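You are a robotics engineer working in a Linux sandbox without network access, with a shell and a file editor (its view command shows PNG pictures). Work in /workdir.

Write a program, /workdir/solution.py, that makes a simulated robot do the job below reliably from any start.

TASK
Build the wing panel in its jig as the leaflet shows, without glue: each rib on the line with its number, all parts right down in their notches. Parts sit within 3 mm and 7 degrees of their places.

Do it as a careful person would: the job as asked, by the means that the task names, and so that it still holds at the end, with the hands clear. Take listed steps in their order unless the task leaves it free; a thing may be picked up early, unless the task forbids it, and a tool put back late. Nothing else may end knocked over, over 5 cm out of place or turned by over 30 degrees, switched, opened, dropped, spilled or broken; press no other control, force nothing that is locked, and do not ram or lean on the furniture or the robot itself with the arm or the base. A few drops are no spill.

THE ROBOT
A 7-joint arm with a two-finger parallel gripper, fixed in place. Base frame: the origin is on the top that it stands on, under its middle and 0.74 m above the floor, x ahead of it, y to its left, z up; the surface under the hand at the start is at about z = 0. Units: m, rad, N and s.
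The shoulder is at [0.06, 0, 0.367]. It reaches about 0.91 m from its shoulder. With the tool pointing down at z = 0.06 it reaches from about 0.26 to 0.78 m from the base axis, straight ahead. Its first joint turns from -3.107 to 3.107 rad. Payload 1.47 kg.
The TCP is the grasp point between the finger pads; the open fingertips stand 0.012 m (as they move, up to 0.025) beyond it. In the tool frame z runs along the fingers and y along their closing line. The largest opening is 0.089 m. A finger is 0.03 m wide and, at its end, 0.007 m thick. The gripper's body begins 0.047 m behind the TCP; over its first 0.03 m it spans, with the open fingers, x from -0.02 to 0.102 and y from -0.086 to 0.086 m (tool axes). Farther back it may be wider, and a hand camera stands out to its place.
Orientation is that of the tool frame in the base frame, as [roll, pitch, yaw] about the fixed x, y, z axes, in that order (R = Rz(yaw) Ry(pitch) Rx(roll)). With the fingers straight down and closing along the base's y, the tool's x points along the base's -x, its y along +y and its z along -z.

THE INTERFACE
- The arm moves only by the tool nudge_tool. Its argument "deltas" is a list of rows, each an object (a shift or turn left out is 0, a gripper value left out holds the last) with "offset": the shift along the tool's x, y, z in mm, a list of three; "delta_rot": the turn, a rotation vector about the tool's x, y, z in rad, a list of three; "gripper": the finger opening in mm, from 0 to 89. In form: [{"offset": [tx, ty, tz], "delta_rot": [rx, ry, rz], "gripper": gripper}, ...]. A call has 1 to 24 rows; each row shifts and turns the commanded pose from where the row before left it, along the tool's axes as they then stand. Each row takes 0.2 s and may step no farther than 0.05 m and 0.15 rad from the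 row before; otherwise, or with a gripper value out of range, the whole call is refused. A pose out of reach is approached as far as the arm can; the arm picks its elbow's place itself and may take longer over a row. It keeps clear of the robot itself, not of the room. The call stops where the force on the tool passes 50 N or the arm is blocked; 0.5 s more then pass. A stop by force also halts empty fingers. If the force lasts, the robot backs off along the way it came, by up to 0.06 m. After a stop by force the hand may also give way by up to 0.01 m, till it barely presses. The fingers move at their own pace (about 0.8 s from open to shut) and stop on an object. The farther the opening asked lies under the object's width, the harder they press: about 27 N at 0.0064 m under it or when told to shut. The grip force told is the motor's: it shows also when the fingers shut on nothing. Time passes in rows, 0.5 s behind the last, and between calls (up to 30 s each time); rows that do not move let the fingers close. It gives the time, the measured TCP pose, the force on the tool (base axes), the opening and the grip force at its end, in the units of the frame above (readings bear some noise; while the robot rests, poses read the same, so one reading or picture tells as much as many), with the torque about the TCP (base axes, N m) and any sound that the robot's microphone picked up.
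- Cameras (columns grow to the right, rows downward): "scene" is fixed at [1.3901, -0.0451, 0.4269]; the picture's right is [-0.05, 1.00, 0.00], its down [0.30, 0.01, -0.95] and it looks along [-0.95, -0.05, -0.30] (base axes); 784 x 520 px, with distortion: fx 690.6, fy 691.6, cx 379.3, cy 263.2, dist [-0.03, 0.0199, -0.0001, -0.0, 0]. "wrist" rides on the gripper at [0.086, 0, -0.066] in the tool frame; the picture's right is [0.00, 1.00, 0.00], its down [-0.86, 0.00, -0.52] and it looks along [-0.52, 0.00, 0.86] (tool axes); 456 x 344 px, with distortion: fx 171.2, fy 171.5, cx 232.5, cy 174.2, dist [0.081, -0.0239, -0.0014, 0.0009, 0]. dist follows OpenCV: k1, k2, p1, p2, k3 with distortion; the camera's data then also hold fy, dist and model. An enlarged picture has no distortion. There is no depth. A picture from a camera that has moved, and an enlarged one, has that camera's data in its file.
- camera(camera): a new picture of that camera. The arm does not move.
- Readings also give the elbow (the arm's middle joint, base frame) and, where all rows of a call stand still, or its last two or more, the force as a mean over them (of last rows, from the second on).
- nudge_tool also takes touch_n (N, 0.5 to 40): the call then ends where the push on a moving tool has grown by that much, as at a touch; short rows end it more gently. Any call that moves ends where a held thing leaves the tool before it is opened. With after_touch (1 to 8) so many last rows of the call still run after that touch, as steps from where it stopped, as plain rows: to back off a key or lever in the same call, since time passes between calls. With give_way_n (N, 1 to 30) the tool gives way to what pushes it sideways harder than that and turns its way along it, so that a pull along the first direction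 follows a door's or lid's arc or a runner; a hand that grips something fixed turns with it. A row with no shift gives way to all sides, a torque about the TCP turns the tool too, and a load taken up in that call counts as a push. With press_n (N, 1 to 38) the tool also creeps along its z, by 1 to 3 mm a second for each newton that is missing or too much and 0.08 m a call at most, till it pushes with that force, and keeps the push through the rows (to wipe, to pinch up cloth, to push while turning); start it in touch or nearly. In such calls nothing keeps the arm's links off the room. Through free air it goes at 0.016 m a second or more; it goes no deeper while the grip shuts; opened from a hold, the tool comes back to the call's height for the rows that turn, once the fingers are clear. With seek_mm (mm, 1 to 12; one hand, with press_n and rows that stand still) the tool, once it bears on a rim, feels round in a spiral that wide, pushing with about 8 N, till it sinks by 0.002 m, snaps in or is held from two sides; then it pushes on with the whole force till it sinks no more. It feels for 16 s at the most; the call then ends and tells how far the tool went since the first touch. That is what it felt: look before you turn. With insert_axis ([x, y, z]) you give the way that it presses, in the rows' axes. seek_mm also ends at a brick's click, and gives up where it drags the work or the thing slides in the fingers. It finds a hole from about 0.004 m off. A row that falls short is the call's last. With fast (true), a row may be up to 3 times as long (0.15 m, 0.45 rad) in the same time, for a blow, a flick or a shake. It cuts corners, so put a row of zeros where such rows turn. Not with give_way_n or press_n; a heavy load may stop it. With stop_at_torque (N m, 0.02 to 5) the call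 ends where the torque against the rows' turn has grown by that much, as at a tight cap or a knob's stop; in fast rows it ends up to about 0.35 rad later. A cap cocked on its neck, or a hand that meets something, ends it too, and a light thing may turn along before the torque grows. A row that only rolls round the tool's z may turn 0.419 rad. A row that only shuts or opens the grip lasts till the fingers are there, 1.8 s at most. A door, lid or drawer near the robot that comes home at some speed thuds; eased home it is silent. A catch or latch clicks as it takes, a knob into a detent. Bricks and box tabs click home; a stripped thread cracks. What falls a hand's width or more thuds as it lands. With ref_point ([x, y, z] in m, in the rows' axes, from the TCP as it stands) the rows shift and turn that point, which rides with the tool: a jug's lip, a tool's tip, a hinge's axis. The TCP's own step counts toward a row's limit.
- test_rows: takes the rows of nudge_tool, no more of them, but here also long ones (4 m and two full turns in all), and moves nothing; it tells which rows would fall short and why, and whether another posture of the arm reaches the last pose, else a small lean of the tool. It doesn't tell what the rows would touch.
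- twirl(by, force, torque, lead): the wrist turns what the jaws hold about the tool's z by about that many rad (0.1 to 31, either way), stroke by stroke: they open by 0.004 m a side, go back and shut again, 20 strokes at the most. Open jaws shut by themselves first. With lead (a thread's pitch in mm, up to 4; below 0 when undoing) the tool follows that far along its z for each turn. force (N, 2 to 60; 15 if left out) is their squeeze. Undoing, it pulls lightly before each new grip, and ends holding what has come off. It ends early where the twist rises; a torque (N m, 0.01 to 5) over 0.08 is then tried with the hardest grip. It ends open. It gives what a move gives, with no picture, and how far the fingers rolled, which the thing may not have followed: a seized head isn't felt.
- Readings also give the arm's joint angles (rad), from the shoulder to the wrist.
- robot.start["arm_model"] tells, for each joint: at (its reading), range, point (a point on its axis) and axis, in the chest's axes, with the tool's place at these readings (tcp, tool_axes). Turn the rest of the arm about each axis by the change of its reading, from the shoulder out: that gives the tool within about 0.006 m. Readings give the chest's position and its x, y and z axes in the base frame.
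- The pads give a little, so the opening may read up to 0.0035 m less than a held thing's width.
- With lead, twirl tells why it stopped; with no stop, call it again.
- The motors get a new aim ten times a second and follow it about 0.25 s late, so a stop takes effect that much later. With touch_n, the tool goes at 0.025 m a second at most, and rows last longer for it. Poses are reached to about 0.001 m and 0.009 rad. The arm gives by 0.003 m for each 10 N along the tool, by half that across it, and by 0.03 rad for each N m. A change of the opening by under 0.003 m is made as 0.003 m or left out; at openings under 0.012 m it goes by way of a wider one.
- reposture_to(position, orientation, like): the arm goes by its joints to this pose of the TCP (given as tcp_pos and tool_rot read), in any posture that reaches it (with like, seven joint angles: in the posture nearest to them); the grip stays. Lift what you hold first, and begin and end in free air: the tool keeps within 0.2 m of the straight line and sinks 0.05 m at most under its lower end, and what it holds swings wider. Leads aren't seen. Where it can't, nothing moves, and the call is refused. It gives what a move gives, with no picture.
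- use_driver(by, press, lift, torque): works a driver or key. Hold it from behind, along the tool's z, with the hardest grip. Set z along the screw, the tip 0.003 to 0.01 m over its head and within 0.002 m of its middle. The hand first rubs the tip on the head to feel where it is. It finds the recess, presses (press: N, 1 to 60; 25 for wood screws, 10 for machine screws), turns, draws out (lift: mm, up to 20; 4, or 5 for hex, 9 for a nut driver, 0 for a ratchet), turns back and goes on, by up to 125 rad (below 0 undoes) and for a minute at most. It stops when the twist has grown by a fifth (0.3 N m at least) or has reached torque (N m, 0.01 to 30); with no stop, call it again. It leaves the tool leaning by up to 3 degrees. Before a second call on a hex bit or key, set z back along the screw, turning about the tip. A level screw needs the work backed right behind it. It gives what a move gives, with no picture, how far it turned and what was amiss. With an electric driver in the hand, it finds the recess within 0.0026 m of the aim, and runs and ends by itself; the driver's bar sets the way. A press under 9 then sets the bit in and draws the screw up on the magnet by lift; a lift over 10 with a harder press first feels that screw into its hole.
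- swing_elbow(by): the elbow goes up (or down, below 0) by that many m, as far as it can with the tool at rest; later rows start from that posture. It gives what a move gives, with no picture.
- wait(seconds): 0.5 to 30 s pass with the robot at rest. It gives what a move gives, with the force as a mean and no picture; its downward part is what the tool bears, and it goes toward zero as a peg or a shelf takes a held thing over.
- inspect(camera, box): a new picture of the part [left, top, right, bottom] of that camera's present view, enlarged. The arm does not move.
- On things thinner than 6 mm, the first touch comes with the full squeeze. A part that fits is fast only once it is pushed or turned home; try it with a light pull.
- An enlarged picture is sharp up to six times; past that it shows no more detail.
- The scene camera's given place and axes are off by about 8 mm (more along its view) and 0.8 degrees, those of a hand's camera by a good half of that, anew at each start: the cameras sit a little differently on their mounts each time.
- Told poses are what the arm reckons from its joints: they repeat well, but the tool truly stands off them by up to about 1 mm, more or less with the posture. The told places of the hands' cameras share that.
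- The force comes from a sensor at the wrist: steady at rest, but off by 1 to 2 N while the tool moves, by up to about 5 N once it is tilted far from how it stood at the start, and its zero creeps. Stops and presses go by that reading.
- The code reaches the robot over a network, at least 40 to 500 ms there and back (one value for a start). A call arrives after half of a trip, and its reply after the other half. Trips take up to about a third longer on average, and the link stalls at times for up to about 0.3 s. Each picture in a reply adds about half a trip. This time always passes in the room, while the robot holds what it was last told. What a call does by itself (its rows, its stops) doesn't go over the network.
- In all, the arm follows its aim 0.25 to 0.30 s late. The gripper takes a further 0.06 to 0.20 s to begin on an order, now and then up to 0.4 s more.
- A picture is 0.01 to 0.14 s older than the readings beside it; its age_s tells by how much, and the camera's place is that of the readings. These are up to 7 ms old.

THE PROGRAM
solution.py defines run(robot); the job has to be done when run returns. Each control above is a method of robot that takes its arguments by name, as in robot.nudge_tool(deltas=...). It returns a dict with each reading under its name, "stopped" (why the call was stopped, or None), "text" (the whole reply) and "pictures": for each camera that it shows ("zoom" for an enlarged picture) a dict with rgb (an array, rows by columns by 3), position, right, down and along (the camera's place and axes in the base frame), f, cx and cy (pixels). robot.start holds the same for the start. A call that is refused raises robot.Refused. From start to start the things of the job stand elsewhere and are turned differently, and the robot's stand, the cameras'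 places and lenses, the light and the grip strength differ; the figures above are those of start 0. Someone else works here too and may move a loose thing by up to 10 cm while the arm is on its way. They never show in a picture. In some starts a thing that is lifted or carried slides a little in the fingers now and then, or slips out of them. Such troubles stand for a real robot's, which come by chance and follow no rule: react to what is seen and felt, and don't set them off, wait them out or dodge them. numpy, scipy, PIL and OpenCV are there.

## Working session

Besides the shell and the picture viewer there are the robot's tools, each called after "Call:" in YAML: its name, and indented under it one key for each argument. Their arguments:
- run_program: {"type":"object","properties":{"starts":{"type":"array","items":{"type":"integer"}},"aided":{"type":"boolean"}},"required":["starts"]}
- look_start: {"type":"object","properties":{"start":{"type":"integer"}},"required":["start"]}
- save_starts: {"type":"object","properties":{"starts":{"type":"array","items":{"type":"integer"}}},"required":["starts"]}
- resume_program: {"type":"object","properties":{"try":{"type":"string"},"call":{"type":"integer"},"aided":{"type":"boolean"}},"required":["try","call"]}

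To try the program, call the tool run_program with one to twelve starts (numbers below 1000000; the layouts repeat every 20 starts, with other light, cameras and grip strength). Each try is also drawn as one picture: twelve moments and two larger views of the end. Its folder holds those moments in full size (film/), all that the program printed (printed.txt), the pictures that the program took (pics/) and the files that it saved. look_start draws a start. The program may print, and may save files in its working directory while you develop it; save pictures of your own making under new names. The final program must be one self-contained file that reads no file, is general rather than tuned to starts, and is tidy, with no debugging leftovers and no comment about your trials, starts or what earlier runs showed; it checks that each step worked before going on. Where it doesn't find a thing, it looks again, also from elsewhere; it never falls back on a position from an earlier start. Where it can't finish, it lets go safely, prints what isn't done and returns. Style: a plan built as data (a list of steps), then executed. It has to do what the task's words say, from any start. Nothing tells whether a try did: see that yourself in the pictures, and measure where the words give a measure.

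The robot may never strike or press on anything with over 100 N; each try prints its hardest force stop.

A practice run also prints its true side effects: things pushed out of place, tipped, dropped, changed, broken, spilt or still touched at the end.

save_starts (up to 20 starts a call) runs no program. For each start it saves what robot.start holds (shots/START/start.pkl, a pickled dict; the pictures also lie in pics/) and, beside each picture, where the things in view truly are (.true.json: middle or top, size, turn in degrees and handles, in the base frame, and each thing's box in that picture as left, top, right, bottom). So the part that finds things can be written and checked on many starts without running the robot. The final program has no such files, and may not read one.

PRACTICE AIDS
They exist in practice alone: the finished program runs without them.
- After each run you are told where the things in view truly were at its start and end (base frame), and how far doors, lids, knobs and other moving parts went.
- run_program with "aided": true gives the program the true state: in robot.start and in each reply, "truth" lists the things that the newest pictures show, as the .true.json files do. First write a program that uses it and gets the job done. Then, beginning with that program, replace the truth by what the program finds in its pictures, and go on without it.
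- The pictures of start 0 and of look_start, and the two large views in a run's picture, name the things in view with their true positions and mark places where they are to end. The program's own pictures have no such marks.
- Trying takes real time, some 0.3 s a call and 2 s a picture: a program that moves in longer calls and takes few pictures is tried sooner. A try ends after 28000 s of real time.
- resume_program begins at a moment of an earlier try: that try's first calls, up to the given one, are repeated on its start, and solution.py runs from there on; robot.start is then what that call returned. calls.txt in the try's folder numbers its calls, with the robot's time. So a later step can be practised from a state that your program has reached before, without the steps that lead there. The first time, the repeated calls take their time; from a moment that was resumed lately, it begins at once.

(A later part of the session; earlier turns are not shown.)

```bash
cd /workdir && ls && wc -l src/*.py && cat mk.sh && cat src/g_build.py
```

```text
body.py
cal0.py
cal1.py
cal2.py
dev.py
e1.py
ed.py
lib0.py
mk.sh
mkdrop.sh
mkgap.sh
mkres.py
mkstrips.sh
mont.py
off.py
pics
rollsim.py
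rollsim2.py
runs
shots
sm.py
sol_dev.py
solution.py
src
start0
t.py
t1.py
t10.py
t11.py
t12.py
t13.py
t14.py
t15.py
t16.py
t17.py
t18.py
t19.py
t2.py
t20.py
t21.py
t22.py
t23.py
t24.py
t25.py
t26.py
t27.py
t28.py
t29.py
t3.py
t30.py
t31.py
t32.py
t4.py
t5.py
t6.py
t7.py
t8.py
t9.py
tmp
v.py
  256 src/a_geom.py
  261 src/b_vision.py
  163 src/c_arm.py
   28 src/d_cal.py
   32 src/dev_collect.py
   28 src/dev_drop.py
   47 src/dev_log.py
  142 src/e_find.py
  248 src/f_bench.py
  567 src/g_build.py
 1772 total
cd /workdir; cat src/[a-z]_*.py src/dev_log.py > solution.py; python3 -c "import solution"


# ---------------------------------------------------------------- handling parts

SPARE = 14 * MM             # how much wider than a part the fingers open
HOVER = 0.04                # over a part or its seat
CARRYING_HEIGHT = 0.09      # of the TCP
STRIP_HOVER = 0.03          # strips, which roll and bounce if they fall, are kept lower:
STRIP_CLEARANCE = 0.044     # their lowest corner just clears the ribs
ROLLING_PLACE = frame((0, 71 * MM, 0), (0, 0, SWEEP))      # on the plan, between the blocks
ROLLING_LEAN = 0.73
ROLLING_STROKE = ((11, 0), (23, 0), (35, 5), (37, 20))      # onward and up, in mm
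RIB_GRIP = -25 * MM         # behind the spar notches
TOLERANCE = 3 * MM
UPRIGHT = np.cos(0.35)
IN_HAND = [MM, 0.5 * MM, 5 * MM, 0.005, 0.1, 0.005]        # how a held part may have slid


def hover_of(part):
    return HOVER if part.is_rib else STRIP_HOVER


def section_of(part, axes, place):
    """The bounds, in the axes, of the piece of the part that the pads cover at a place along it."""
    points = carry(inverse(axes) @ part.pose, part.shape.points)
    section = points[np.abs(points[:, 0] - place) < 15 * MM]
    return section.min(0), section.max(0)


class Grasp:
    """A pose of the tool astride a part, which stands upright in the given axes.

    The pads meet it at a place along it, with the fingertips so far above its underside.
    """

    def __init__(self, part, axes, above, place, way, pitch, lean):
        low, high = section_of(part, axes, place)
        self.width = round(high[1] - low[1], 4)
        turned = frame(turn=(lean, 0, 0)) @ pointing_down((0, 0, 0), way) @ frame(turn=(0, pitch, 0))
        pads = carry(turned, (0, 0, fingertip_depth(self.width) - 8 * MM))
        lowest = carry(turned, hand(self.width + SPARE).corners)[:, 2].min()
        middle = (place - pads[0], (low[1] + high[1]) / 2 - pads[1], low[2] + above - lowest)
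        self.tool = axes @ frame(middle) @ turned
        upward = (axes @ frame(turn=(lean, 0, 0)))[:3, 2]
        self.hover = leaned_into_reach(frame(upward * hover_of(part)) @ self.tool)
        tips = box((-15 * MM, 15 * MM), (-self.width / 2, self.width / 2), [fingertip_depth(self.width)])
        heights = carry(frame(middle) @ turned, tips)[:, 2].reshape(2, 2)
        self.depth = high[2] - heights.min(0).max()     # how far down its sides both pads reach
        self.rise = high[2] - low[2] - above            # of the part over the lowest fingertip


def twist(pose, way):
    """How far the hand's last joint is turned when the hand is lined up with the pose."""
    return abs(wrapped(heading_of(pose) + way - bearing_of(pose[:3, 3])))


def easier_way(pose):
    return min((0, np.pi), key=functools.partial(twist, pose))


def fingertips_at(axes, place):
    """The tool's pose with the shut fingertips at a place in the axes, lined up with them."""
    return raised(axes @ pointing_down(place, easier_way(axes)), fingertip_depth(0))


def plainest_first(poses, best_place, places, pitches, leans):
    """All options (place, way, pitch, lean) for a grasp that serves at each of the poses."""
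    twists = {way: max(twist(pose, way) for pose in poses) for way in (0, np.pi)}

    def cost(option):
        place, way, pitch, lean = option
        return (60 * abs(place - best_place) + 0.3 * twists[way] + 5 * (twists[way] > 2.9)
                + abs(pitch) + 10 * abs(lean))

    return sorted(itertools.product(places, twists, pitches, leans), key=cost)


def squared_up(part, held):
    """The part's pose in the tool's frame once the pads lie flat on its sides."""
    pads = np.array([0, 0, fingertip_depth(part.width) - 8 * MM])
    side = held[:3, 1] * np.sign(held[1, 1])
    turned = frame(pads, np.cross(side, (0, 1, 0))) @ frame(-pads) @ held
    return frame((0, -carry(turned, part.middle)[1], 0)) @ turned


def between_pads(part, held):
    """Whether a part with this pose in the tool's frame is still in the fingers' grip."""
    x, _, z = carry(held, part.shape.points).T
    return np.any((np.abs(x) < 10 * MM) & (z < fingertip_depth(part.width) - 1.5 * MM))


def levelled(part):
    """Level axes at a part, with x along it."""
    return frame(part.pose[:3, 3], (0, 0, heading_of(part.pose)))


def roll_of(part):
    """By how much a part is rolled about its length; upside down counts as a positive roll."""
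    return wrapped(np.arctan2(part.pose[2, 1], part.pose[2, 2]) - np.pi / 4) + np.pi / 4


def resting(part, pose, height):
    """The pose, raised or lowered until the part's lowest corner is at that height."""
    return raised(pose, height - carry(pose, part.shape.corners)[:, 2].min())


def balance_point(part):
    """The place along a part of its centre of mass."""
    volumes = [ConvexHull(solid).volume for solid in part.shape.solids]
    return np.average([solid[:, 0].mean() for solid in part.shape.solids], weights=volumes)


class Builder:
    """Takes parts from where they lie and sets them into the jig."""

    def __init__(self, robot):
        self.arm = Arm(robot)
        self.parts = kit()
        self.bench = Bench(self.arm, self.parts)
        self.in_hand = None         # the part in the fingers,
        self.held = None            # its pose in the tool's frame,
        self.taken_from = None      # and its pose before it was taken
        self.bad_grasps = []
        self.built = 0              # how many of the parts have been seated so far

    def can_work_at(self, part, tool, width, spare=SPARE):
        """Whether the arm gets there, with the fingers, open or shut, clear of all but the part."""
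        if not (in_reach(tool) and in_reach(raised(tool, HOVER))) or any(
                np.linalg.norm((tool - bad)[:3, 3]) < 7 * MM for bad in self.bad_grasps):
            return False
        bench, back = self.bench, inverse(tool)
        points = np.vstack([carry(back @ pose, shape.points)
                            for shape, pose in bench.known(but=part) + [(BLOCKS, bench.jig)]])
        points = points[np.linalg.norm(points, axis=1) < 0.09]
        return not any(hand(opening).holds(points, 0.8 * MM).any()
                       for opening in (width, width + spare))

    def seating_grasp(self, part):
        """The plainest grasp that serves both for taking the part and for seating it, or None."""
        seat = self.bench.seat_of(part)
        if part.is_rib:
            above, options = 4 * MM, plainest_first(
                (part.pose, seat), RIB_GRIP, RIB_GRIP + np.arange(-10, 11) * 4 * MM,
                np.arange(-3, 4) * 0.15, np.arange(-14, 15) * 0.02)
        else:
            above, options = 2 * MM, plainest_first(
                (part.pose, seat), 0, np.arange(-40, 41) * 3 * MM, [0], [0])
        for option in options:
            grasp = Grasp(part, part.pose, above, *option)
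            if self.can_work_at(part, grasp.tool, grasp.width):
                held = squared_up(part, inverse(grasp.tool) @ part.pose)
                if self.can_work_at(part, seat @ inverse(held), grasp.width):
                    log('  grasp', np.round(option, 3))
                    return grasp
        return None

    def tipping_grasp(self, part):
        """A grasp on the edges of a rib that lies flat, at its balance point, or None."""
        if not part.is_rib or abs(part.pose[2, 1]) < 0.995:
            return None
        axes = levelled(part)
        way = 0 if part.pose[:3, 2] @ axes[:3, 1] > 0 else np.pi
        grasp = Grasp(part, axes, 0, balance_point(part), way, 0, 0)
        usable = twist(axes, way) < 2.9 and self.can_work_at(part, grasp.tool, grasp.width)
        return grasp if usable else None

    def rolling_grasp(self, part):
        """A shallow grasp on an edge strip that does not lie on its underside, or None."""
        if part.is_rib or part.is_spar or abs(roll_of(part)) < 0.7:
            return None
        axes = part.pose @ frame(turn=(-roll_of(part), 0, 0))
        places = np.arange(-10, 11) * 4 * MM
        for option in plainest_first((axes, self.rolling_pose(part, 0)), 0, places, [0], [0]):
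            grasp = Grasp(part, axes, 7.6 * MM, *option)
            if self.can_work_at(part, grasp.tool, grasp.width):
                return grasp
        return None

    def rolling_pose(self, part, lean):
        """A pose on the plan for such a strip, in which a lean to the front brings its top up."""
        jig, roll = self.bench.jig, roll_of(part)
        pose = (jig @ ROLLING_PLACE @ frame(turn=(lean, 0, 0)) @ frame(turn=(0, 0, np.pi * (roll > 0)))
                @ frame(turn=(roll, 0, 0)) @ frame(-part.middle))
        return resting(part, pose, jig[2, 3])

    def any_grasp(self, part):
        """The plainest grasp from above on a part that may lie in any way, or None."""
        axes = levelled(part)
        places = np.arange(part.low[0] + 8 * MM, part.high[0] - 8 * MM, 5 * MM) * np.hypot(*part.pose[:2, 0])
        options = plainest_first([axes], balance_point(part), places, np.arange(-3, 4) * 0.15,
                                 np.arange(-5, 6) * 0.04)
        for above in np.array([0, 2, 5, 10, 14, 18]) * MM if part.is_rib else [0.3 * part.high[2]]:
            for option in options:
                grasp = Grasp(part, axes, above - abs(option[3]) * 0.04, *option)
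                if grasp.depth > 2 * MM and self.can_work_at(part, grasp.tool, grasp.width):
                    log('  any grasp', above, np.round(option, 3))
                    return grasp
        return None

    def approach(self, part, grasp):
        """Brings the open fingers over the part, and makes sure that it is still there."""
        arm = self.arm
        arm.travel(grasp.hover, CARRYING_HEIGHT, opening=grasp.width + SPARE)
        shot = arm.shoot(arm.wrist, room_round(part, part.pose))
        seen, edges = fit([shot], [part.shape], part.pose, [3 * MM] * 3 + [0.003, 0.003, 0.02],
                          (3, 1.5, 1), self.bench.known(but=part))
        log('  hover', round(agreement(edges), 2), np.round(step_between(part.pose, seen) / MM, 1))
        if agreement(edges) < 0.6 or apart(part, seen, part.pose) > 3 * MM:
            raise Trouble(f'the {part.name} is no longer where it was')

    def take(self, part, grasp, fallen=False):
        """Takes the part up. Beside a fallen part the fingers feel their way down to whatever
        it lies on."""
        arm = self.arm
        self.approach(part, grasp)
        if fallen:
            arm.go(raised(grasp.tool, grasp.rise + 8 * MM))
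            astride = arm.press_down(raised(grasp.tool, MM), 3) < grasp.depth - 2.5 * MM
            arm.follow([raised(arm.aim, MM)])
        else:
            astride = arm.follow([grasp.tool], touch_n=8)
        if not astride:
            self.bad_grasps.append(grasp.tool)
            raise Trouble(f'the fingers met something on their way to the {part.name}')
        arm.grip(0)
        log('  shut', arm.opening, np.round(step_between(grasp.tool, arm.at) / MM, 1), arm.force)
        self.in_hand, self.held, self.taken_from = part, inverse(arm.at) @ part.pose, part.pose
        part.home = part.pose if part.home is None else part.home
        part.pose, part.done = None, False
        if not self.holds() or (not fallen and abs(arm.opening - part.width) > 3 * MM):
            self.bad_grasps.append(grasp.tool)
            self.let_go(self.taken_from)
            raise Trouble(f'the fingers did not close on the {part.name}')
        if not fallen:
            self.held = squared_up(part, self.held)
        if not arm.follow([grasp.hover], stride=0.008):
            raise Trouble(arm.stopped)

    def holds(self):
        return self.in_hand is not None and self.arm.opening > SHUT

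    def carry_to(self, tool):
        """Carries what is held to a pose of the tool; a long strip is turned in the open."""
        arm, part, height = self.arm, self.in_hand, CARRYING_HEIGHT
        if not part.is_rib:
            height = resting(part, arm.aim @ self.held, STRIP_CLEARANCE).dot(inverse(self.held))[2, 3]
            if abs(wrapped(heading_of(tool) - heading_of(arm.aim))) > 0.5:
                open_space = (*carry(self.bench.jig, (0, -0.1, 0))[:2], height)
                for turned in (arm.aim, tool):
                    arm.travel(pointing_down(open_space, heading_of(turned)), height)
        arm.travel(tool, height)
        if not self.holds():
            raise Trouble(f'the {part.name} has slipped out of the fingers')

    def carry_over(self, pose):
        """Carries what is held until it hovers over the pose."""
        self.carry_to(raised(pose @ inverse(self.held), hover_of(self.in_hand)))

    def lower(self, pose, firm):
        """Lowers the held part to the pose, pressing no harder than firm; tells if it got there."""
        put = pose @ inverse(self.held)
        self.arm.go(raised(put, hover_of(self.in_hand)))
        return self.arm.press_down(put, firm) < 3 * MM

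    def let_go(self, pose=None):
        """Opens the fingers and draws them up from the part, which should be at the pose."""
        arm, part = self.arm, self.in_hand
        arm.grip(arm.opening + SPARE)
        part.pose, part.left_at, self.in_hand = pose, arm.at[:3, 3], None
        arm.go(arm.lifted_to(arm.aim[2, 3] + HOVER))

    def lay_down(self, pose):
        self.carry_over(pose)
        self.lower(pose, 4)
        self.let_go(pose)

    def look_in_hand(self, wary):
        """Takes the cameras' word for how the part is held; if wary, only where it has plainly slid."""
        arm, bench, part = self.arm, self.bench, self.in_hand
        shots = [arm.shoot(arm.wrist, carry(arm.at, box((0, 0.11), (-0.02, 0.02), (0.005,)))),
                 *bench.from_afar(room_round(part, arm.at @ self.held, 0.03))]
        pads = frame((0, 0, fingertip_depth(part.width) - 4 * MM))
        best, seen = 0.65 if wary else 0.55, self.held
        for tilt, slide in itertools.product((0, -0.12, 0.12, -0.3, 0.3), (0, 6, 12, 18)):
            guess = pads @ frame((0, 0, slide * MM), (0, tilt, 0)) @ inverse(pads) @ self.held
            for reaches in ((1.5, 1, 1), (3, 1.5, 1, 1), (6, 4, 2.5, 1.5, 1, 1)):
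                pose, edges = fit(shots, [part.shape], arm.at @ guess, IN_HAND, reaches, bench.known())
                held = squared_up(part, inverse(arm.at) @ pose)
                merit = agreement(edges, inner=1) - 4 * apart(part, held, self.held)
                if merit > best and between_pads(part, held):
                    best, seen = merit, held
            if best > 0.7:
                break
        log('  in hand', round(best, 2), tilt, slide, np.round(step_between(self.held, seen) / MM, 1))
        if not wary or apart(part, seen, self.held) > 4.5 * MM:
            self.held = seen

    def seat(self, part, grasp):
        """Takes the part to its seat, presses it lightly home and lets go."""
        seat = self.bench.seat_of(part)
        self.take(part, grasp)
        for wary in (True, False, False):
            self.carry_over(seat)
            self.look_in_hand(wary)
            if self.lower(seat, 13):
                self.let_go(seat)
                return
            log('  JAM')
        self.lay_down(self.taken_from)
        self.look_over()
        raise Trouble(f'the {part.name} met something on its way down')

    def laying_place(self, part):
        """Level axes on a free surface for a part that lies awkwardly."""
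        bench = self.bench
        if not part.is_rib and not any(other.done for other in self.parts[2:]):
            spot = bench.jig @ ROLLING_PLACE
        elif not part.is_rib and part.home is not None:
            spot = part.home
        else:
            spot = bench.clear_spot(part)
        if not part.is_rib and spot[:3, 0] @ part.pose[:3, 0] < 0:
            spot = half_turned(spot)
        return spot @ frame((-part.middle[0], 0, 0))

    def fetch(self, part, grasp):
        """Lays a part that lies awkwardly where there is room round it."""
        spot = self.laying_place(part)
        pose = resting(part, spot @ inverse(levelled(part)) @ part.pose, spot[2, 3])
        self.take(part, grasp, fallen=True)
        self.lay_down(pose)

    def way_out(self, part, axes):
        """How far a strip has to go along x of the axes for the fingers to get at its end, or None."""
        grasp = Grasp(part, axes, 0.3 * part.high[2], part.high[0] - 9 * MM, easier_way(axes), 0, 0)
        for far in np.arange(10, 80, 2) * MM:
            if all(self.can_work_at(part, frame(shift * axes[:3, 0]) @ grasp.tool, grasp.width)
                   for shift in (far - 3 * MM, far + 3 * MM)):
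                return far
        return None

    def pushing_stroke(self, part):
        """Poses in which the shut fingertips push a hemmed-in strip along its length, until one
        end stands free of its neighbours; or None."""
        both_ways = [] if part.is_rib else [levelled(part), half_turned(levelled(part))]
        ways_out = [(far, axes) for axes in both_ways if (far := self.way_out(part, axes))]
        for far, axes in sorted(ways_out, key=lambda way_out: way_out[0]):
            low, high = section_of(part, axes, -HALF_SPAN * MM)
            for height, aside in itertools.product(np.arange(low[2] + 2 * MM, high[2] - 2 * MM, MM),
                                                   np.array([0, 2, -2, 4, -4, 6, -6]) * MM):
                tips = (low[0] - 15 * MM, (low[1] + high[1]) / 2 + aside, height)
                stroke = [fingertips_at(axes, tips + np.array([shift, 0, 0]))
                          for shift in np.linspace(-5 * MM, far, 4)]
                if all(self.can_work_at(part, tool, 0, spare=0) for tool in stroke):
                    log('  push', np.round(tips, 3), far)
                    return stroke
        return None

    def push_out(self, part, stroke):
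        arm = self.arm
        arm.travel(raised(stroke[0], HOVER), CARRYING_HEIGHT, opening=0)
        if arm.follow(stroke, touch_n=5):
            way = (stroke[-1] - stroke[0])[:3, 3]
            part.pose = frame(way - 5 * MM * unit(way)) @ part.pose
        else:
            self.bad_grasps.append(stroke[0])
        arm.go(arm.lifted_to(CARRYING_HEIGHT))

    def dragging_stroke(self, part):
        """Poses in which the shut fingertips, pressed on one end of a strip that lies on the bench,
        draw it away from the jig; or None."""
        if part.is_rib or carry(part.pose, part.shape.corners)[:, 2].min() > 3 * MM:
            return None
        jig, axes = self.bench.jig, levelled(part)
        if axes[:3, 1] @ (axes - jig)[:3, 3] < 0:
            axes = half_turned(axes)
        for place in sorted((-0.13, 0.13), key=lambda x: carry(inverse(jig) @ axes, (x, 0, 0))[1]):
            low, high = section_of(part, axes, place)
            stroke = [fingertips_at(axes, (place, low[1] + aside * MM, high[2])) for aside in (9, 31)]
            if all(self.can_work_at(part, tool, 0, spare=0) for tool in stroke):
                log('  drag', place)
                return stroke
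        return None

    def drag_out(self, part, stroke):
        arm = self.arm
        arm.travel(raised(stroke[0], HOVER), CARRYING_HEIGHT, opening=0)
        arm.follow([raised(stroke[0], -2 * MM)], touch_n=3)
        arm.follow([arm.aim] * 8, press_n=4)
        arm.follow([stroke[1] @ inverse(stroke[0]) @ arm.aim], stride=0.003, touch_n=10)
        part.pose, part.left_at = None, arm.at[:3, 3]
        arm.follow([arm.lifted_to(CARRYING_HEIGHT)])
        arm.aim = arm.at

    def roll_over(self, part, grasp):
        """Rolls an edge strip by a quarter turn. It is leaned onto one corner and drawn along the
        plan; on the way the fingers open a little, and the upper one pushes it over that corner."""
        arm, onward = self.arm, -(self.bench.jig @ ROLLING_PLACE)[:3, 1]
        level, leaned = (self.rolling_pose(part, lean) for lean in (0, ROLLING_LEAN))
        self.take(part, grasp, fallen=True)
        self.carry_over(level)
        self.lower(leaned, 3)
        stroke = [frame((far * onward + (0, 0, high)) * MM) @ arm.aim for far, high in ROLLING_STROKE]
        arm.follow(stroke, arm.opening + 3.5 * MM, opening_row=2)
        self.let_go()

    def stand_up(self, part, grasp):
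        """Stands a flat rib up. Held by its edges with the hand turned just past level, it tips
        onto the lower pad as the fingers open, and they then close on its faces."""
        arm, spot = self.arm, self.bench.clear_spot(part)
        self.take(part, grasp, fallen=True)
        self.carry_to(pointing_down(TIPPING_PLACE, 0))
        for angle in np.radians(np.arange(101, 110, 2)):
            arm.go(pointing_down(TIPPING_PLACE, 0) @ frame(turn=(angle, 0, 0)))
            arm.grip(arm.opening + 4 * MM)
            arm.grip(0)
            log('  tipped', np.degrees(angle), arm.opening)
            if arm.opening < 8 * MM:
                break
        put = pointing_down(spot[:3, 3] + (0, 0, fingertip_depth(part.width)), heading_of(spot))
        arm.go(pointing_down(TIPPING_PLACE, 0), raised(put, HOVER), raised(put, 0.015))
        arm.press_down(put, 3)
        arm.follow([raised(arm.aim, MM)])
        arm.grip(arm.opening + 8 * MM)      # it drops the last bit, and is set straight again
        arm.grip(0)
        self.let_go()

    def is_seated(self, part):
        seat = self.bench.seat_of(part)
        if part.is_spar and part.pose[:3, 0] @ seat[:3, 0] < 0:
            part.pose = half_turned(part.pose)
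        log('  misfit', round(apart(part, part.pose, seat) / MM, 1))
        return apart(part, part.pose, seat) < TOLERANCE

    def install(self, part):
        """Looks at the part and brings it a step nearer to its seat, until it sits there."""
        log(part.name)
        for _ in range(6):
            self.bench.locate(part)
            part.done = self.is_seated(part)
            if part.done:
                self.built = max(self.built, self.parts.index(part) + 1)
                self.bad_grasps.clear()
                return
            log('  roll', round(np.degrees(roll_of(part))), np.round(carry(inverse(self.bench.jig) @ part.pose, part.middle) / MM))
            self.uncover(part)
            if part.pose[2, 2] > UPRIGHT and (grasp := self.seating_grasp(part)):
                self.seat(part, grasp)
            elif grasp := self.tipping_grasp(part):
                self.stand_up(part, grasp)
            elif grasp := self.rolling_grasp(part):
                self.roll_over(part, grasp)
            elif grasp := self.any_grasp(part):
                self.fetch(part, grasp)
            elif stroke := self.dragging_stroke(part):
                self.drag_out(part, stroke)
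            elif stroke := self.pushing_stroke(part):
                self.push_out(part, stroke)
            else:
                self.make_room(part)
        raise Trouble(f'the {part.name} does not come to sit right')

    def take_away(self, part, place):
        """Takes an upright part to a place where one of its kind has lain before."""
        self.bench.locate(part)
        if not (grasp := self.seating_grasp(part)):
            raise Trouble(f'the fingers cannot get at the {part.name}')
        if place[:3, 0] @ part.pose[:3, 0] < 0 and not part.is_rib:
            place = half_turned(place)
        self.take(part, grasp)
        self.lay_down(place)

    def uncover(self, part):
        """Takes off the parts that were built over this one."""
        for later in self.parts[:max(self.parts.index(part), 2):-1]:
            if later.done and not (later.is_rib and part.is_rib):
                self.take_away(later, later.home)

    def make_room(self, part):
        """Clears away the closest neighbour of a part that cannot be grasped. A loose rib is seated
        ahead of its turn, a seated one goes back to its holder, and a loose strip goes to the
        place that the part has left."""
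        def gap(other):
            return distance.cdist(*(carry(p.pose, p.shape.points) for p in (part, other))).min()

        neighbours = [other for other in self.parts if other is not part and other.pose is not None
                      and other.is_rib == part.is_rib and (other.is_rib or not other.done)]
        for other in sorted(neighbours, key=gap):
            if gap(other) < 0.035 and other.pose[2, 2] > UPRIGHT and self.seating_grasp(other):
                log('  room', other.name)
                if other.is_rib and not other.done:
                    return self.install(other)
                if (place := other.home if other.is_rib else part.home) is not None:
                    return self.take_away(other, place)
        raise Trouble(f'the fingers cannot get at the {part.name}')

    def look_over(self):
        """Checks that the parts that have been seated still sit right, and seats them again if not."""
        bench, shots = self.bench, []
        for line in (-0.02, 0.07):
            shots += bench.close_ups(carry(bench.jig, [(-0.165, line, 0.01), (0.165, line, 0.01)]), 0.055)
        shots += bench.from_afar(carry(bench.jig, RIM.corners))
        for part in self.parts:
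            if part.done:
                pose, edges = fit(shots, [part.shape], part.pose, LOOSE, (3, 1.5, 1, 1), bench.known(but=part))
                log('  over', part.name, round(agreement(edges), 2), round(agreement(edges, 1), 2), round(apart(part, pose, bench.seat_of(part)) / MM, 1))
                part.done = agreement(edges) > 0.5 and apart(part, pose, bench.seat_of(part)) < TOLERANCE + MM
        for part in self.parts[:self.built]:
            if not part.done:
                self.install(part)

    def clear_hand(self):
        """Puts back what is still held, or else sets it down where it is; lifts the hand clear."""
        arm = self.arm
        if self.holds():
            with contextlib.suppress(Trouble):
                self.lay_down(self.taken_from)
        with contextlib.suppress(Trouble):
            if self.holds():
                arm.follow([raised(arm.aim, 0.03 - arm.aim[2, 3])], stride=0.005, touch_n=4)
                self.let_go()
            if self.in_hand:
                self.in_hand.left_at, self.in_hand = arm.at[:3, 3], None
            arm.go(arm.lifted_to(LOOKING_HEIGHT))


# ---------------------------------------------------------------- the plan

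TRIES = 5


def make_plan(builder):
    """The steps of the job, as pairs of a name and an action."""
    plan = [('find the jig', builder.bench.find_jig), ('measure the jig', builder.bench.measure_jig)]
    stages = {'strips': builder.parts[:3], 'ribs': builder.parts[3:-1], 'panel': builder.parts[-1:]}
    for stage, parts in stages.items():
        plan += [(f'seat the {part.name}', functools.partial(builder.install, part)) for part in parts]
        plan.append((f'look the {stage} over', builder.look_over))
    return plan


def carry_out(builder, name, action):
    """Tries a step a few times, and tells whether it is done."""
    for _ in range(TRIES):
        try:
            action()
            return True
        except Trouble as trouble:
            log('TROUBLE', trouble)
            print(f'Trying to {name}: {trouble}.')
            builder.clear_hand()
    return False


def execute(builder, plan):
    while plan and carry_out(builder, *plan[0]):
        plan.pop(0)
    builder.clear_hand()
    if plan:
        print('Not done:', '; '.join(name for name, _ in plan) + '.')
    else:
        print('The wing panel is built.')


def run(robot):
    builder = Builder(robot)
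    execute(builder, make_plan(builder))
```

```bash
cd /workdir && cat src/a_geom.py src/b_vision.py
```

```text
"""Builds the wing panel in its jig.

Lengths are in metres, save the drawings of the jig and the parts, which are in
millimetres. Poses are 4 x 4 matrices. The jig's frame lies on the plan, in the
middle of the spar's line: x runs from rib 1 to rib 8, y toward the trailing
edge, z up. Every part has x along its length and z = 0 at its underside.
"""
import contextlib
import functools
import itertools

import cv2
import numpy as np
from scipy import ndimage
from scipy.spatial import ConvexHull, distance
from scipy.spatial.transform import Rotation

MM = 0.001


# ---------------------------------------------------------------- poses

def frame(position=(0, 0, 0), turn=(0, 0, 0)):
    """The pose with this position and this rotation vector."""
    pose = np.eye(4)
    pose[:3, :3] = Rotation.from_rotvec(turn).as_matrix()
    pose[:3, 3] = position
    return pose


def inverse(pose):
    return np.linalg.inv(pose)


def carry(pose, points):
    """Points given in a pose's frame, in the frame that the pose is given in."""
    return np.asarray(points, float) @ pose[:3, :3].T + pose[:3, 3]


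def step_between(start, end):
    """Shift and rotation vector from one pose to another, in the first one's axes."""
    step = inverse(start) @ end
    return np.r_[step[:3, 3], Rotation.from_matrix(step[:3, :3]).as_rotvec()]


def stepped(pose, step):
    return pose @ frame(step[:3], step[3:])


def raised(pose, height):
    return frame((0, 0, height)) @ pose


def half_turned(pose):
    return pose @ frame(turn=(0, 0, np.pi))


def heading_of(pose):
    return np.arctan2(pose[1, 0], pose[0, 0])


def wrapped(angle):
    return (angle + np.pi) % (2 * np.pi) - np.pi


def unit(vectors):
    return vectors / np.maximum(np.linalg.norm(vectors, axis=-1, keepdims=True), 1e-12)


def pointing_down(position, heading):
    """The tool's pose with the fingers straight down and its x along the heading."""
    return frame(position, (0, 0, heading)) @ frame(turn=(np.pi, 0, 0))


# ---------------------------------------------------------------- shapes

class Shape:
    """A union of convex solids, each given by its corners in millimetres."""

    def __init__(self, solids, colour=None):
        self.colour = colour
        self.solids = [np.asarray(corners, float) * MM for corners in solids]
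        self.corners = np.vstack(self.solids)
        hulls = [ConvexHull(corners) for corners in self.solids]
        faces = [np.unique(hull.equations.round(7), axis=0) for hull in hulls]
        most = max(map(len, faces))
        self.planes = np.array([np.resize(planes, (most, 4)) for planes in faces])
        if colour:
            self.sample_edges(hulls)

    def sample_edges(self, hulls):
        """Points along the outer edges, with each one's direction and two face normals."""
        samples = []
        for hull in hulls:
            for i, neighbours in enumerate(hull.neighbors):
                for j in neighbours[neighbours > i]:
                    normals = hull.equations[[i, j], :3]
                    if normals[0] @ normals[1] > 0.9999:
                        continue
                    a, b = hull.points[np.intersect1d(hull.simplices[i], hull.simplices[j])]
                    length = np.linalg.norm(b - a)
                    if length < 2.5 * MM:
                        continue
                    count = int(max(2.2 * np.sqrt(length / MM), length / (5 * MM)))
                    for share in (np.arange(count) + 1) / (count + 1):
                        samples.append((a + share * (b - a), (b - a) / length, *normals))
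        samples = np.array(samples)
        exposed = np.ones(len(samples), bool)
        for own, other in ((2, 3), (3, 2)):
            normal = samples[:, own]
            inward = unit(normal * np.sum(normal * samples[:, other], 1, keepdims=True)
                          - samples[:, other])
            exposed &= ~self.holds(samples[:, 0] + (0.2 * inward + 0.05 * normal) * MM)
        samples = samples[exposed]
        self.points, self.tangents, self.normals = samples[:, 0], samples[:, 1], samples[:, 2:]

    def heights(self, points):
        """How far each point lies outside each face of each solid."""
        return np.einsum('ni,spi->nsp', points, self.planes[..., :3]) + self.planes[..., 3]

    def holds(self, points, margin=0.0):
        return (self.heights(points).max(2) < margin).any(1)

    def cuts(self, pose, starts, ends):
        """Which of the segments pass through the shape at that pose."""
        first, last = (self.heights(carry(inverse(pose), points)) for points in (starts, ends))
        with np.errstate(divide='ignore', invalid='ignore'):
            share = first / (first - last)
        enter = np.where(last < first, share, 0).max(2)
        leave = np.where(last > first, share, 1).min(2)
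        beside = ((first > 0) & (last > 0)).any(2)
        return ((enter < leave) & ~beside).any(1)


def box(xs, ys, zs):
    return list(itertools.product(xs, ys, zs))


# ---------------------------------------------------------------- the kit

RIB_LINES = (np.arange(8) - 3.5) * 42
HALF_SPAN = 161
LEADING_LINE = -42.5
TRAILING_LINE = 94.7
SWEEP = np.arctan(-0.1396)
TOP_SPAR_HEIGHT = 17
PLAN_HEIGHT = 12 * MM
TEETH = list(zip(np.r_[-HALF_SPAN, RIB_LINES + 2.45], np.r_[RIB_LINES - 2.45, HALF_SPAN]))


def tooth(span, ys, tops):
    """The wood between two notches of an edge strip; its upper corners are eased."""
    return [corner for y, top in zip(ys, tops) for x, ease in zip(span, (1.5, -1.5))
            for corner in ((x, y, 0), (x, y, top - 1.5), (x + ease, y, top))]


def leading_edge():
    nose = [(-6.5, 0), (0.5, 0), (0.5, 14), (-2.5, 13), (-5.2, 11), (-6.5, 8)]
    body = [(x, y, z) for x in (-HALF_SPAN, HALF_SPAN) for y, z in nose]
    return Shape([body] + [tooth(span, (0.5, 6.5), (14, 14)) for span in TEETH], 'wood')


def trailing_edge():
    body = [(x, y, z) for x in (-HALF_SPAN, HALF_SPAN)
            for y, top in ((-0.5, 11), (6.5, 9.5)) for z in (0, top)]
    solids = [body] + [tooth(span, (-6.5, -0.5), (11, 11)) for span in TEETH]
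    sweep_back = np.array([[1, 0, 0], [np.tan(SWEEP), 1, 0], [0, 0, 1]])
    to_own_axes = frame(turn=(0, 0, -SWEEP))[:3, :3] @ sweep_back
    return Shape([np.array(solid) @ to_own_axes.T for solid in solids], 'wood')


def spar():
    return Shape([box((-HALF_SPAN, HALF_SPAN), (-4, 4), (0, 8))], 'wood')


def rib(number):
    """x runs from the spar notches toward the nose."""
    tail = -78.2 - (7 - number) * 5.86
    front = [(4.4, 1.3), (5.7, 0), (40.1, 0), (41.4, 1.3), (41.4, 13.5), (32.3, 18.8),
             (19.7, 23.4), (5.9, 25), (4.4, 23.5)]
    web = [(-4.4, 8.2), (4.4, 8.2), (4.4, 17), (-4.4, 17)]
    rear = [(-4.4, 1.3), (-5.7, 0), (tail + 1.3, 0), (tail, 1.3), (tail, 11.2),
            (tail * 2 / 3, 18.2), (tail * 0.3, 23.5), (-5.9, 25), (-4.4, 23.5)]
    return Shape([[(x, y, z) for x, z in outline for y in (-2, 2)]
                  for outline in (front, web, rear)], 'wood')


def jig_blocks():
    """The red blocks that hold the strips; the side toward the strip is eased."""
    def block(place, turn, half_length, width, height):
        section = [(0, 0), (width, 0), (width, height), (2, height), (0, height - 2)]
        corners = [(x, y, z) for x in (-half_length, half_length) for y, z in section]
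        return carry(frame((*place, 0), (0, 0, turn)), corners)

    blocks = []
    for line, half, sweep in ((LEADING_LINE, 6.5, 0), (0, 4, 0), (TRAILING_LINE, 6.5, SWEEP)):
        for end in (-1, 1):
            for side in (-1, 1):
                place = (126 * end, line + 126 * end * np.tan(sweep) + side * (half + 0.45))
                blocks.append(block(place, sweep + (side < 0) * np.pi, 7, 6, 5))
            place = (161.5 * end, line + 165 * end * np.tan(sweep))
            blocks.append(block(place, -end * np.pi / 2, half, 7, 6))
    return Shape(blocks, 'red')


BLOCKS = jig_blocks()
LINES = Shape([box((x - 1, x + 1), (-36, TRAILING_LINE - 6.5 + x * np.tan(SWEEP)), (-0.02, 0))
               for x in RIB_LINES], 'blue')
RIM = Shape([box(xs, ys, (-12, -0.1)) for xs, ys in (
    ((-185, 185), (-59, -52)), ((-185, 185), (127.5, 134)),
    ((-185, -178), (-59, 134)), ((178, 185), (-59, 134)))], 'wood')


def fingertip_depth(opening):
    """How far the fingertips stand beyond the TCP; they swing out as they close."""
    return np.sqrt(0.055 ** 2 - (opening / 2 - 0.009) ** 2) - 0.030


@functools.lru_cache(maxsize=32)
def hand(opening):
    """The gripper in the tool's frame."""
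    pad, tip = opening / 2 / MM, fingertip_depth(opening) / MM
    solids = [box((-45, 45), (-65, 65), (-150, -47))]
    for side in (-1, 1):
        solids += [box((-15, 15), (side * pad, side * (pad + 7)), (tip - 8, tip)),
                   box((-15, 15), (side * pad, side * (pad + 14)), (tip - 50, tip - 8)),
                   [(x, side * y, z) for x in (-18, 18) for y, z in
                    ((pad, tip - 42), (pad + 22, tip - 42), (pad + 54, -42), (0, -50))]]
    return Shape(solids)


class Part:
    """A part of the kit: its shape, its seat in the jig, and where it was last seen."""

    def __init__(self, name, shape, seat):
        self.name, self.shape, self.seat = name, shape, seat
        self.low, self.high = shape.corners.min(0), shape.corners.max(0)
        self.length = self.high[0] - self.low[0]
        self.middle = (self.low + self.high) / 2
        self.width = self.high[1] - self.low[1]
        self.is_rib, self.is_spar = 'rib' in name, 'spar' in name
        self.pose = None
        self.home = None            # its pose before it was first taken
        self.left_at = None         # where the hand last let go of it, or lost it
        self.done = False


def kit():
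    """The parts, in the order in which the leaflet builds them."""
    spruce = spar()
    return [Part('leading edge', leading_edge(), frame((0, LEADING_LINE * MM, 0))),
            Part('lower spar', spruce, frame()),
            Part('trailing edge', trailing_edge(), frame((0, TRAILING_LINE * MM, 0), (0, 0, SWEEP))),
            *(Part(f'rib {i + 1}', rib(i + 1), frame((x * MM, 0, 0), (0, 0, -np.pi / 2)))
              for i, x in enumerate(RIB_LINES)),
            Part('top spar', spruce, frame((0, 0, TOP_SPAR_HEIGHT * MM)))]


# ---------------------------------------------------------------- pictures

class Camera:
    """One of the robot's cameras, with what has been learnt about it."""

    def __init__(self, name, picture):
        self.name = name
        self.lens = picture
        self.mount = np.eye(4)      # from its told pose to its true one
        self.gains = np.ones(3)     # make the plan's paper grey

    def box_round(self, told, points):
        """The part of the view that holds these points, from that told pose."""
        local = carry(inverse(told @ self.mount), points)
        ahead = local[:, :2] / np.maximum(local[:, 2:], 0.01)
        square = np.minimum(np.sum(ahead ** 2, 1, keepdims=True), 3)
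        k1, k2 = self.lens.get('dist', (0, 0))[:2]
        pixels = (ahead * (1 + k1 * square + k2 * square ** 2) * self.lens['f']
                  + (self.lens['cx'], self.lens['cy']))
        size = np.array(self.lens['rgb'].shape[1::-1])
        low, high = np.clip(pixels.min(0), 0, size), np.clip(pixels.max(0), 0, size)
        half = size * np.clip(np.max((high - low) / size), 1 / 6, 1) / 2
        middle = np.clip((low + high) / 2, half, size - half)
        return [int(round(value)) for value in (*(middle - half), *(middle + half))]


def told_pose(picture):
    pose = frame(picture['position'])
    axes = np.column_stack([picture[name] for name in ('right', 'down', 'along')])
    pose[:3, :3] = Rotation.from_matrix(axes).as_matrix()
    return pose


def likeness(rgb, colour):
    """How much each white-balanced pixel looks like wood, red or blue, from 0 to 1."""
    red, green, blue = np.moveaxis(rgb / (rgb.sum(-1, keepdims=True) + 20), -1, 0)
    if colour == 'wood':
        value = (np.minimum(red - blue, 2.5 * (green - blue) - 0.3 * (red - green)) - 0.025) / 0.06
    elif colour == 'red':
        value = (red - green - np.abs(green - blue) * 1.5 - 0.05) / 0.1
    else:
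        value = (blue - red - 0.012) / 0.05
    return np.clip(value, 0, 1)


class Shot:
    """An undistorted picture, with the gripper as it stood then."""

    def __init__(self, camera, picture, tool, opening):
        self.camera = camera
        self.told = told_pose(picture)
        self.f = picture['f']
        self.centre = np.array([picture['cx'], picture['cy']])
        self.raw = np.asarray(picture['rgb'], np.float32)
        self.size = np.array(self.raw.shape[1::-1])
        self.gripper = (hand(opening), tool)

    @property
    def pose(self):
        return self.told @ self.camera.mount

    @property
    def rgb(self):
        return self.raw * self.camera.gains.astype(np.float32)

    def project(self, points):
        """Pixels of the points, and their depths."""
        local = carry(inverse(self.pose), points)
        depth = np.maximum(local[..., 2], 1e-3)
        return local[..., :2] / depth[..., None] * self.f + self.centre, depth

    def on_level(self, pixels, height):
        """Where the rays of these pixels meet the level at that height."""
        rays = np.c_[(pixels - self.centre) / self.f, np.ones(len(pixels))] @ self.pose[:3, :3].T
        return self.pose[:3, 3] + rays * ((height - self.pose[2, 3]) / rays[:, 2:])

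    def grid(self, height, pitch):
        """Points on the level at that height, round the middle of the picture."""
        x, y = self.on_level(self.size[None] / 2, height)[0, :2]
        offsets = np.arange(-0.35, 0.35, pitch)
        return np.dstack(np.broadcast_arrays(x + offsets, y + offsets[:, None], height))

    def within(self, pixels, margin=0):
        return np.all((pixels >= margin) & (pixels <= self.size - 1 - margin), axis=-1)

    def mask(self, shape, pose):
        """The pixels that the shape covers."""
        mask = np.zeros(self.size[::-1], np.uint8)
        for corners in shape.solids:
            pixels = np.clip(self.project(carry(pose, corners))[0], -20000, 20000)
            outline = cv2.convexHull((pixels * 16).round().astype(np.int32))
            cv2.fillConvexPoly(mask, outline, 1, shift=4)
        return mask > 0


def sample(image, pixels):
    return cv2.remap(image, pixels.astype(np.float32), None, cv2.INTER_LINEAR)


class Edges:
    """Where a shot shows the edges of a shape that is thought to be at a pose.

    Each edge point that is found gives a plane through the camera in which
    that point of the shape has to lie.
    """

    def __init__(self, shot, shape, pose, reach, others=()):
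        self.shot = shot
        eye = carry(inverse(pose), shot.pose[:3, 3])
        sight = unit(eye - shape.points)
        facing = np.einsum('nfi,ni->nf', shape.normals, sight)
        outline = facing.prod(1) <= 0
        crease = (facing.min(1) > 0.15) & (np.prod(shape.normals, 1).sum(1) < 0.5)
        fine = reach <= 1.5 * MM and shape.colour == 'wood'
        pixels, depth = shot.project(carry(pose, shape.points))
        chosen = np.flatnonzero((outline | (crease & fine)) & shot.within(pixels, 4)
                                & (np.abs(np.sum(sight * shape.tangents, 1)) < 0.94))
        outward = unit(shape.normals[chosen].sum(1))
        beside = carry(pose, shape.points[chosen] + 0.1 * MM * outward)
        ray = unit(beside - shot.pose[:3, 3])
        aside = beside + 2.5 * MM * unit(np.cross(ray, np.cross(outward @ pose[:3, :3].T, ray)))
        hidden, backed = np.zeros((2, len(chosen)), bool)
        for other, place in [(shape, pose), shot.gripper, *others]:
            hidden |= other.cuts(place, beside, shot.pose[None, :3, 3])
            if other.colour == shape.colour:
                backed |= other.cuts(place, beside, beside + 0.15 * ray)
                if place is not pose:       # a close neighbour shades the edge
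                    backed |= other.cuts(place, aside - 0.05 * ray, aside + 0.05 * ray)
        clear = outline[chosen] & ~backed
        keep = ~hidden & (clear | fine)
        chosen, clear, outward = chosen[keep], clear[keep], outward[keep]

        points, pixels = shape.points[chosen], pixels[chosen]
        along = unit(shot.project(carry(pose, points + MM * shape.tangents[chosen]))[0] - pixels)
        across = along[:, ::-1] * (1, -1)
        out = shot.project(carry(pose, points + 0.1 * MM * outward))[0] - pixels
        across *= np.where(np.sum(out * across, 1) < 0, -1, 1)[:, None]
        pixel_size = depth[chosen] / shot.f
        shift, found = self.trace(shape.colour, pixels, along, across, clear,
                                  reach / pixel_size + 1)

        met = found & (np.abs(shift) < 0.3 * MM / pixel_size + 0.8)
        self.expected = np.array([clear.sum(), (~clear).sum()])
        self.met = np.array([met[clear].sum(), met[~clear].sum()])
        seen = (pixels + shift[:, None] * across - shot.centre) / shot.f
        self.planes = unit(np.c_[across, -np.sum(across * seen, 1)])[found]
        self.points = points[found]
        self.noise = 0.15 * MM + 0.4 * pixel_size[found] + 0.2 * reach
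        self.worth = min(1, 12 / max(found.sum(), 1))      # neighbouring points err alike

    def trace(self, colour, pixels, along, across, clear, reach):
        """Searches across each edge; gives the shift in pixels and whether it was found."""
        if not len(pixels):
            return np.zeros(0), np.zeros(0, bool)
        span = int(min(reach.max(), 60)) + 4
        shifts = np.arange(-span, span + 1)
        tracks = pixels[:, None] + shifts[:, None] * across[:, None]
        rgb = self.shot.rgb
        colours = np.mean([sample(rgb, tracks + side * along[:, None]) for side in (-1, 0, 1)], 0)
        slope = np.linalg.norm(ndimage.gaussian_filter1d(colours, 0.7, axis=1, order=1), axis=2)
        contrast = slope / (np.linalg.norm(colours, axis=2) + 40)
        like = likeness(colours, colour)
        inside = np.maximum(np.roll(like, 1, 1), np.roll(like, 2, 1))
        outside = np.minimum(np.roll(like, -2, 1), np.roll(like, -3, 1))
        peak = (slope >= np.roll(slope, 1, 1)) & (slope > np.roll(slope, -1, 1))
        merit = np.where(clear[:, None], (inside - outside > 0.4) * np.sqrt(contrast),
                         (inside > 0.5) * (contrast > 0.03) * contrast)
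        merit *= peak * (np.abs(shifts) <= np.minimum(reach, span - 4)[:, None])
        merit *= self.shot.within(tracks, 3) * np.exp(-(shifts / reach[:, None]) ** 2)
        rows, best = np.arange(len(pixels)), merit.argmax(1)
        before, top, after = (slope[rows, (best + i) % len(shifts)] for i in (-1, 0, 1))
        fraction = (after - before) / np.maximum(2 * (2 * top - before - after), 1e-6)
        return shifts[best] + np.clip(fraction, -0.5, 0.5), merit[rows, best] > 0


def adjust(pose, prior, spread, edges, camera=None, rounds=4):
    """The pose that best explains the edges, given a prior pose and its spread.

    With a camera, its mount is improved as well. Every shot may be off by a
    little on its own, as the arm's told pose is.
    """
    shots = list(dict.fromkeys(found.shot for found in edges))
    slack = np.zeros((len(shots), 6))
    mount_spread = np.array([0.015] * 6 if camera else [1e-7] * 6)
    stiffness = np.r_[spread, mount_spread, ([0.3 * MM] * 3 + [0.001] * 3) * len(shots)] ** -2.0
    for remaining in range(rounds, 0, -1):
        mount = step_between(np.eye(4), camera.mount) if camera else np.zeros(6)
        matrix = np.diag(stiffness)
        pull = -stiffness * np.r_[-step_between(pose, prior), mount, slack.ravel()]
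        for found in edges:
            index = shots.index(found.shot)
            to_camera = inverse(stepped(found.shot.pose, slack[index])) @ pose
            seen = carry(to_camera, found.points)
            misses = np.sum(seen * found.planes, 1)
            normals = found.planes @ to_camera[:3, :3]
            by_camera = -np.c_[found.planes, np.cross(seen, found.planes)]
            slopes = np.c_[normals, np.cross(found.points, normals),
                           by_camera * (found.shot.camera is camera), by_camera]
            weights = found.worth / (found.noise ** 2 + (misses / max(remaining - 3, 1) ** 2) ** 2)
            columns = np.r_[:12, 12 + 6 * index:18 + 6 * index]
            matrix[np.ix_(columns, columns)] += slopes.T @ (slopes * weights[:, None])
            pull[columns] -= slopes.T @ (misses * weights)
        change = np.linalg.solve(matrix, pull)
        pose = stepped(pose, change[:6])
        slack += change[12:].reshape(-1, 6)
        if camera:
            camera.mount = stepped(camera.mount, change[6:12])
    return pose


def fit(shots, shapes, pose, spread, reaches, others=()):
    """Moves shapes that share a pose onto their edges in the shots, from coarse to fine."""
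    prior = pose
    for reach in reaches:
        edges = [Edges(shot, shape, pose, reach * MM, others) for shot in shots for shape in shapes]
        pose = adjust(pose, prior, spread, edges)
    return pose, [Edges(shot, shape, pose, MM, others) for shot in shots for shape in shapes]


def agreement(edges, inner=0.0):
    """The share of the outline that was seen where it should be; edges against the shape's
    own colour count by the given weight."""
    met, expected = (sum(getattr(found, name) @ (1, inner) for found in edges)
                     for name in ('met', 'expected'))
    return met / max(expected, 20)


def best_shift(shot, shape, pose, reach):
    """The pose shifted across the view to where the shape's colour matches best."""
    depth = shot.project(pose[:3, 3])[1]
    span = int(reach * shot.f / depth)
    drawn = cv2.GaussianBlur(shot.mask(shape, pose).astype(np.float32), (0, 0), span / 15)
    like = np.pad(likeness(shot.rgb, shape.colour), span)
    shift = np.array(cv2.minMaxLoc(cv2.matchTemplate(like, drawn, cv2.TM_CCORR))[3]) - span
    return frame(shot.pose[:3, :2] @ shift * depth / shot.f) @ pose


def spot_jig(shot):
    """The jig's rough pose from the pattern of its red blocks, or None."""
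    red = (likeness(shot.rgb, 'red') > 0.5).astype(np.uint8)
    _, _, stats, middles = cv2.connectedComponentsWithStats(red)
    area = stats[1:, cv2.CC_STAT_AREA] * (shot.pose[2, 3] / shot.f / MM) ** 2
    spots = shot.on_level(middles[1:][(area > 12) & (area < 400)][:80], PLAN_HEIGHT + 4 * MM)
    spots = spots[:, 0] + 1j * spots[:, 1]
    blocks = np.array([complex(*corners.mean(0)[:2]) for corners in BLOCKS.solids])
    most, pose = 10, None
    for a, b in itertools.combinations(blocks, 2):
        if abs(b - a) < 0.24:
            continue
        turns = (spots[None] - spots[:, None]) / (b - a)
        for i, j in np.argwhere(np.abs(np.abs(turns) - 1) < 0.07):
            places = spots[i] + (blocks - a) * turns[i, j]
            misses = np.abs(places[:, None] - spots).min(1)
            votes = np.sum(np.clip(1.5 - misses / (5 * MM), 0, 1))
            if votes > most:
                origin = spots[i] - a * turns[i, j]
                most = votes
                pose = frame((origin.real, origin.imag, PLAN_HEIGHT), (0, 0, np.angle(turns[i, j])))
    return pose
```

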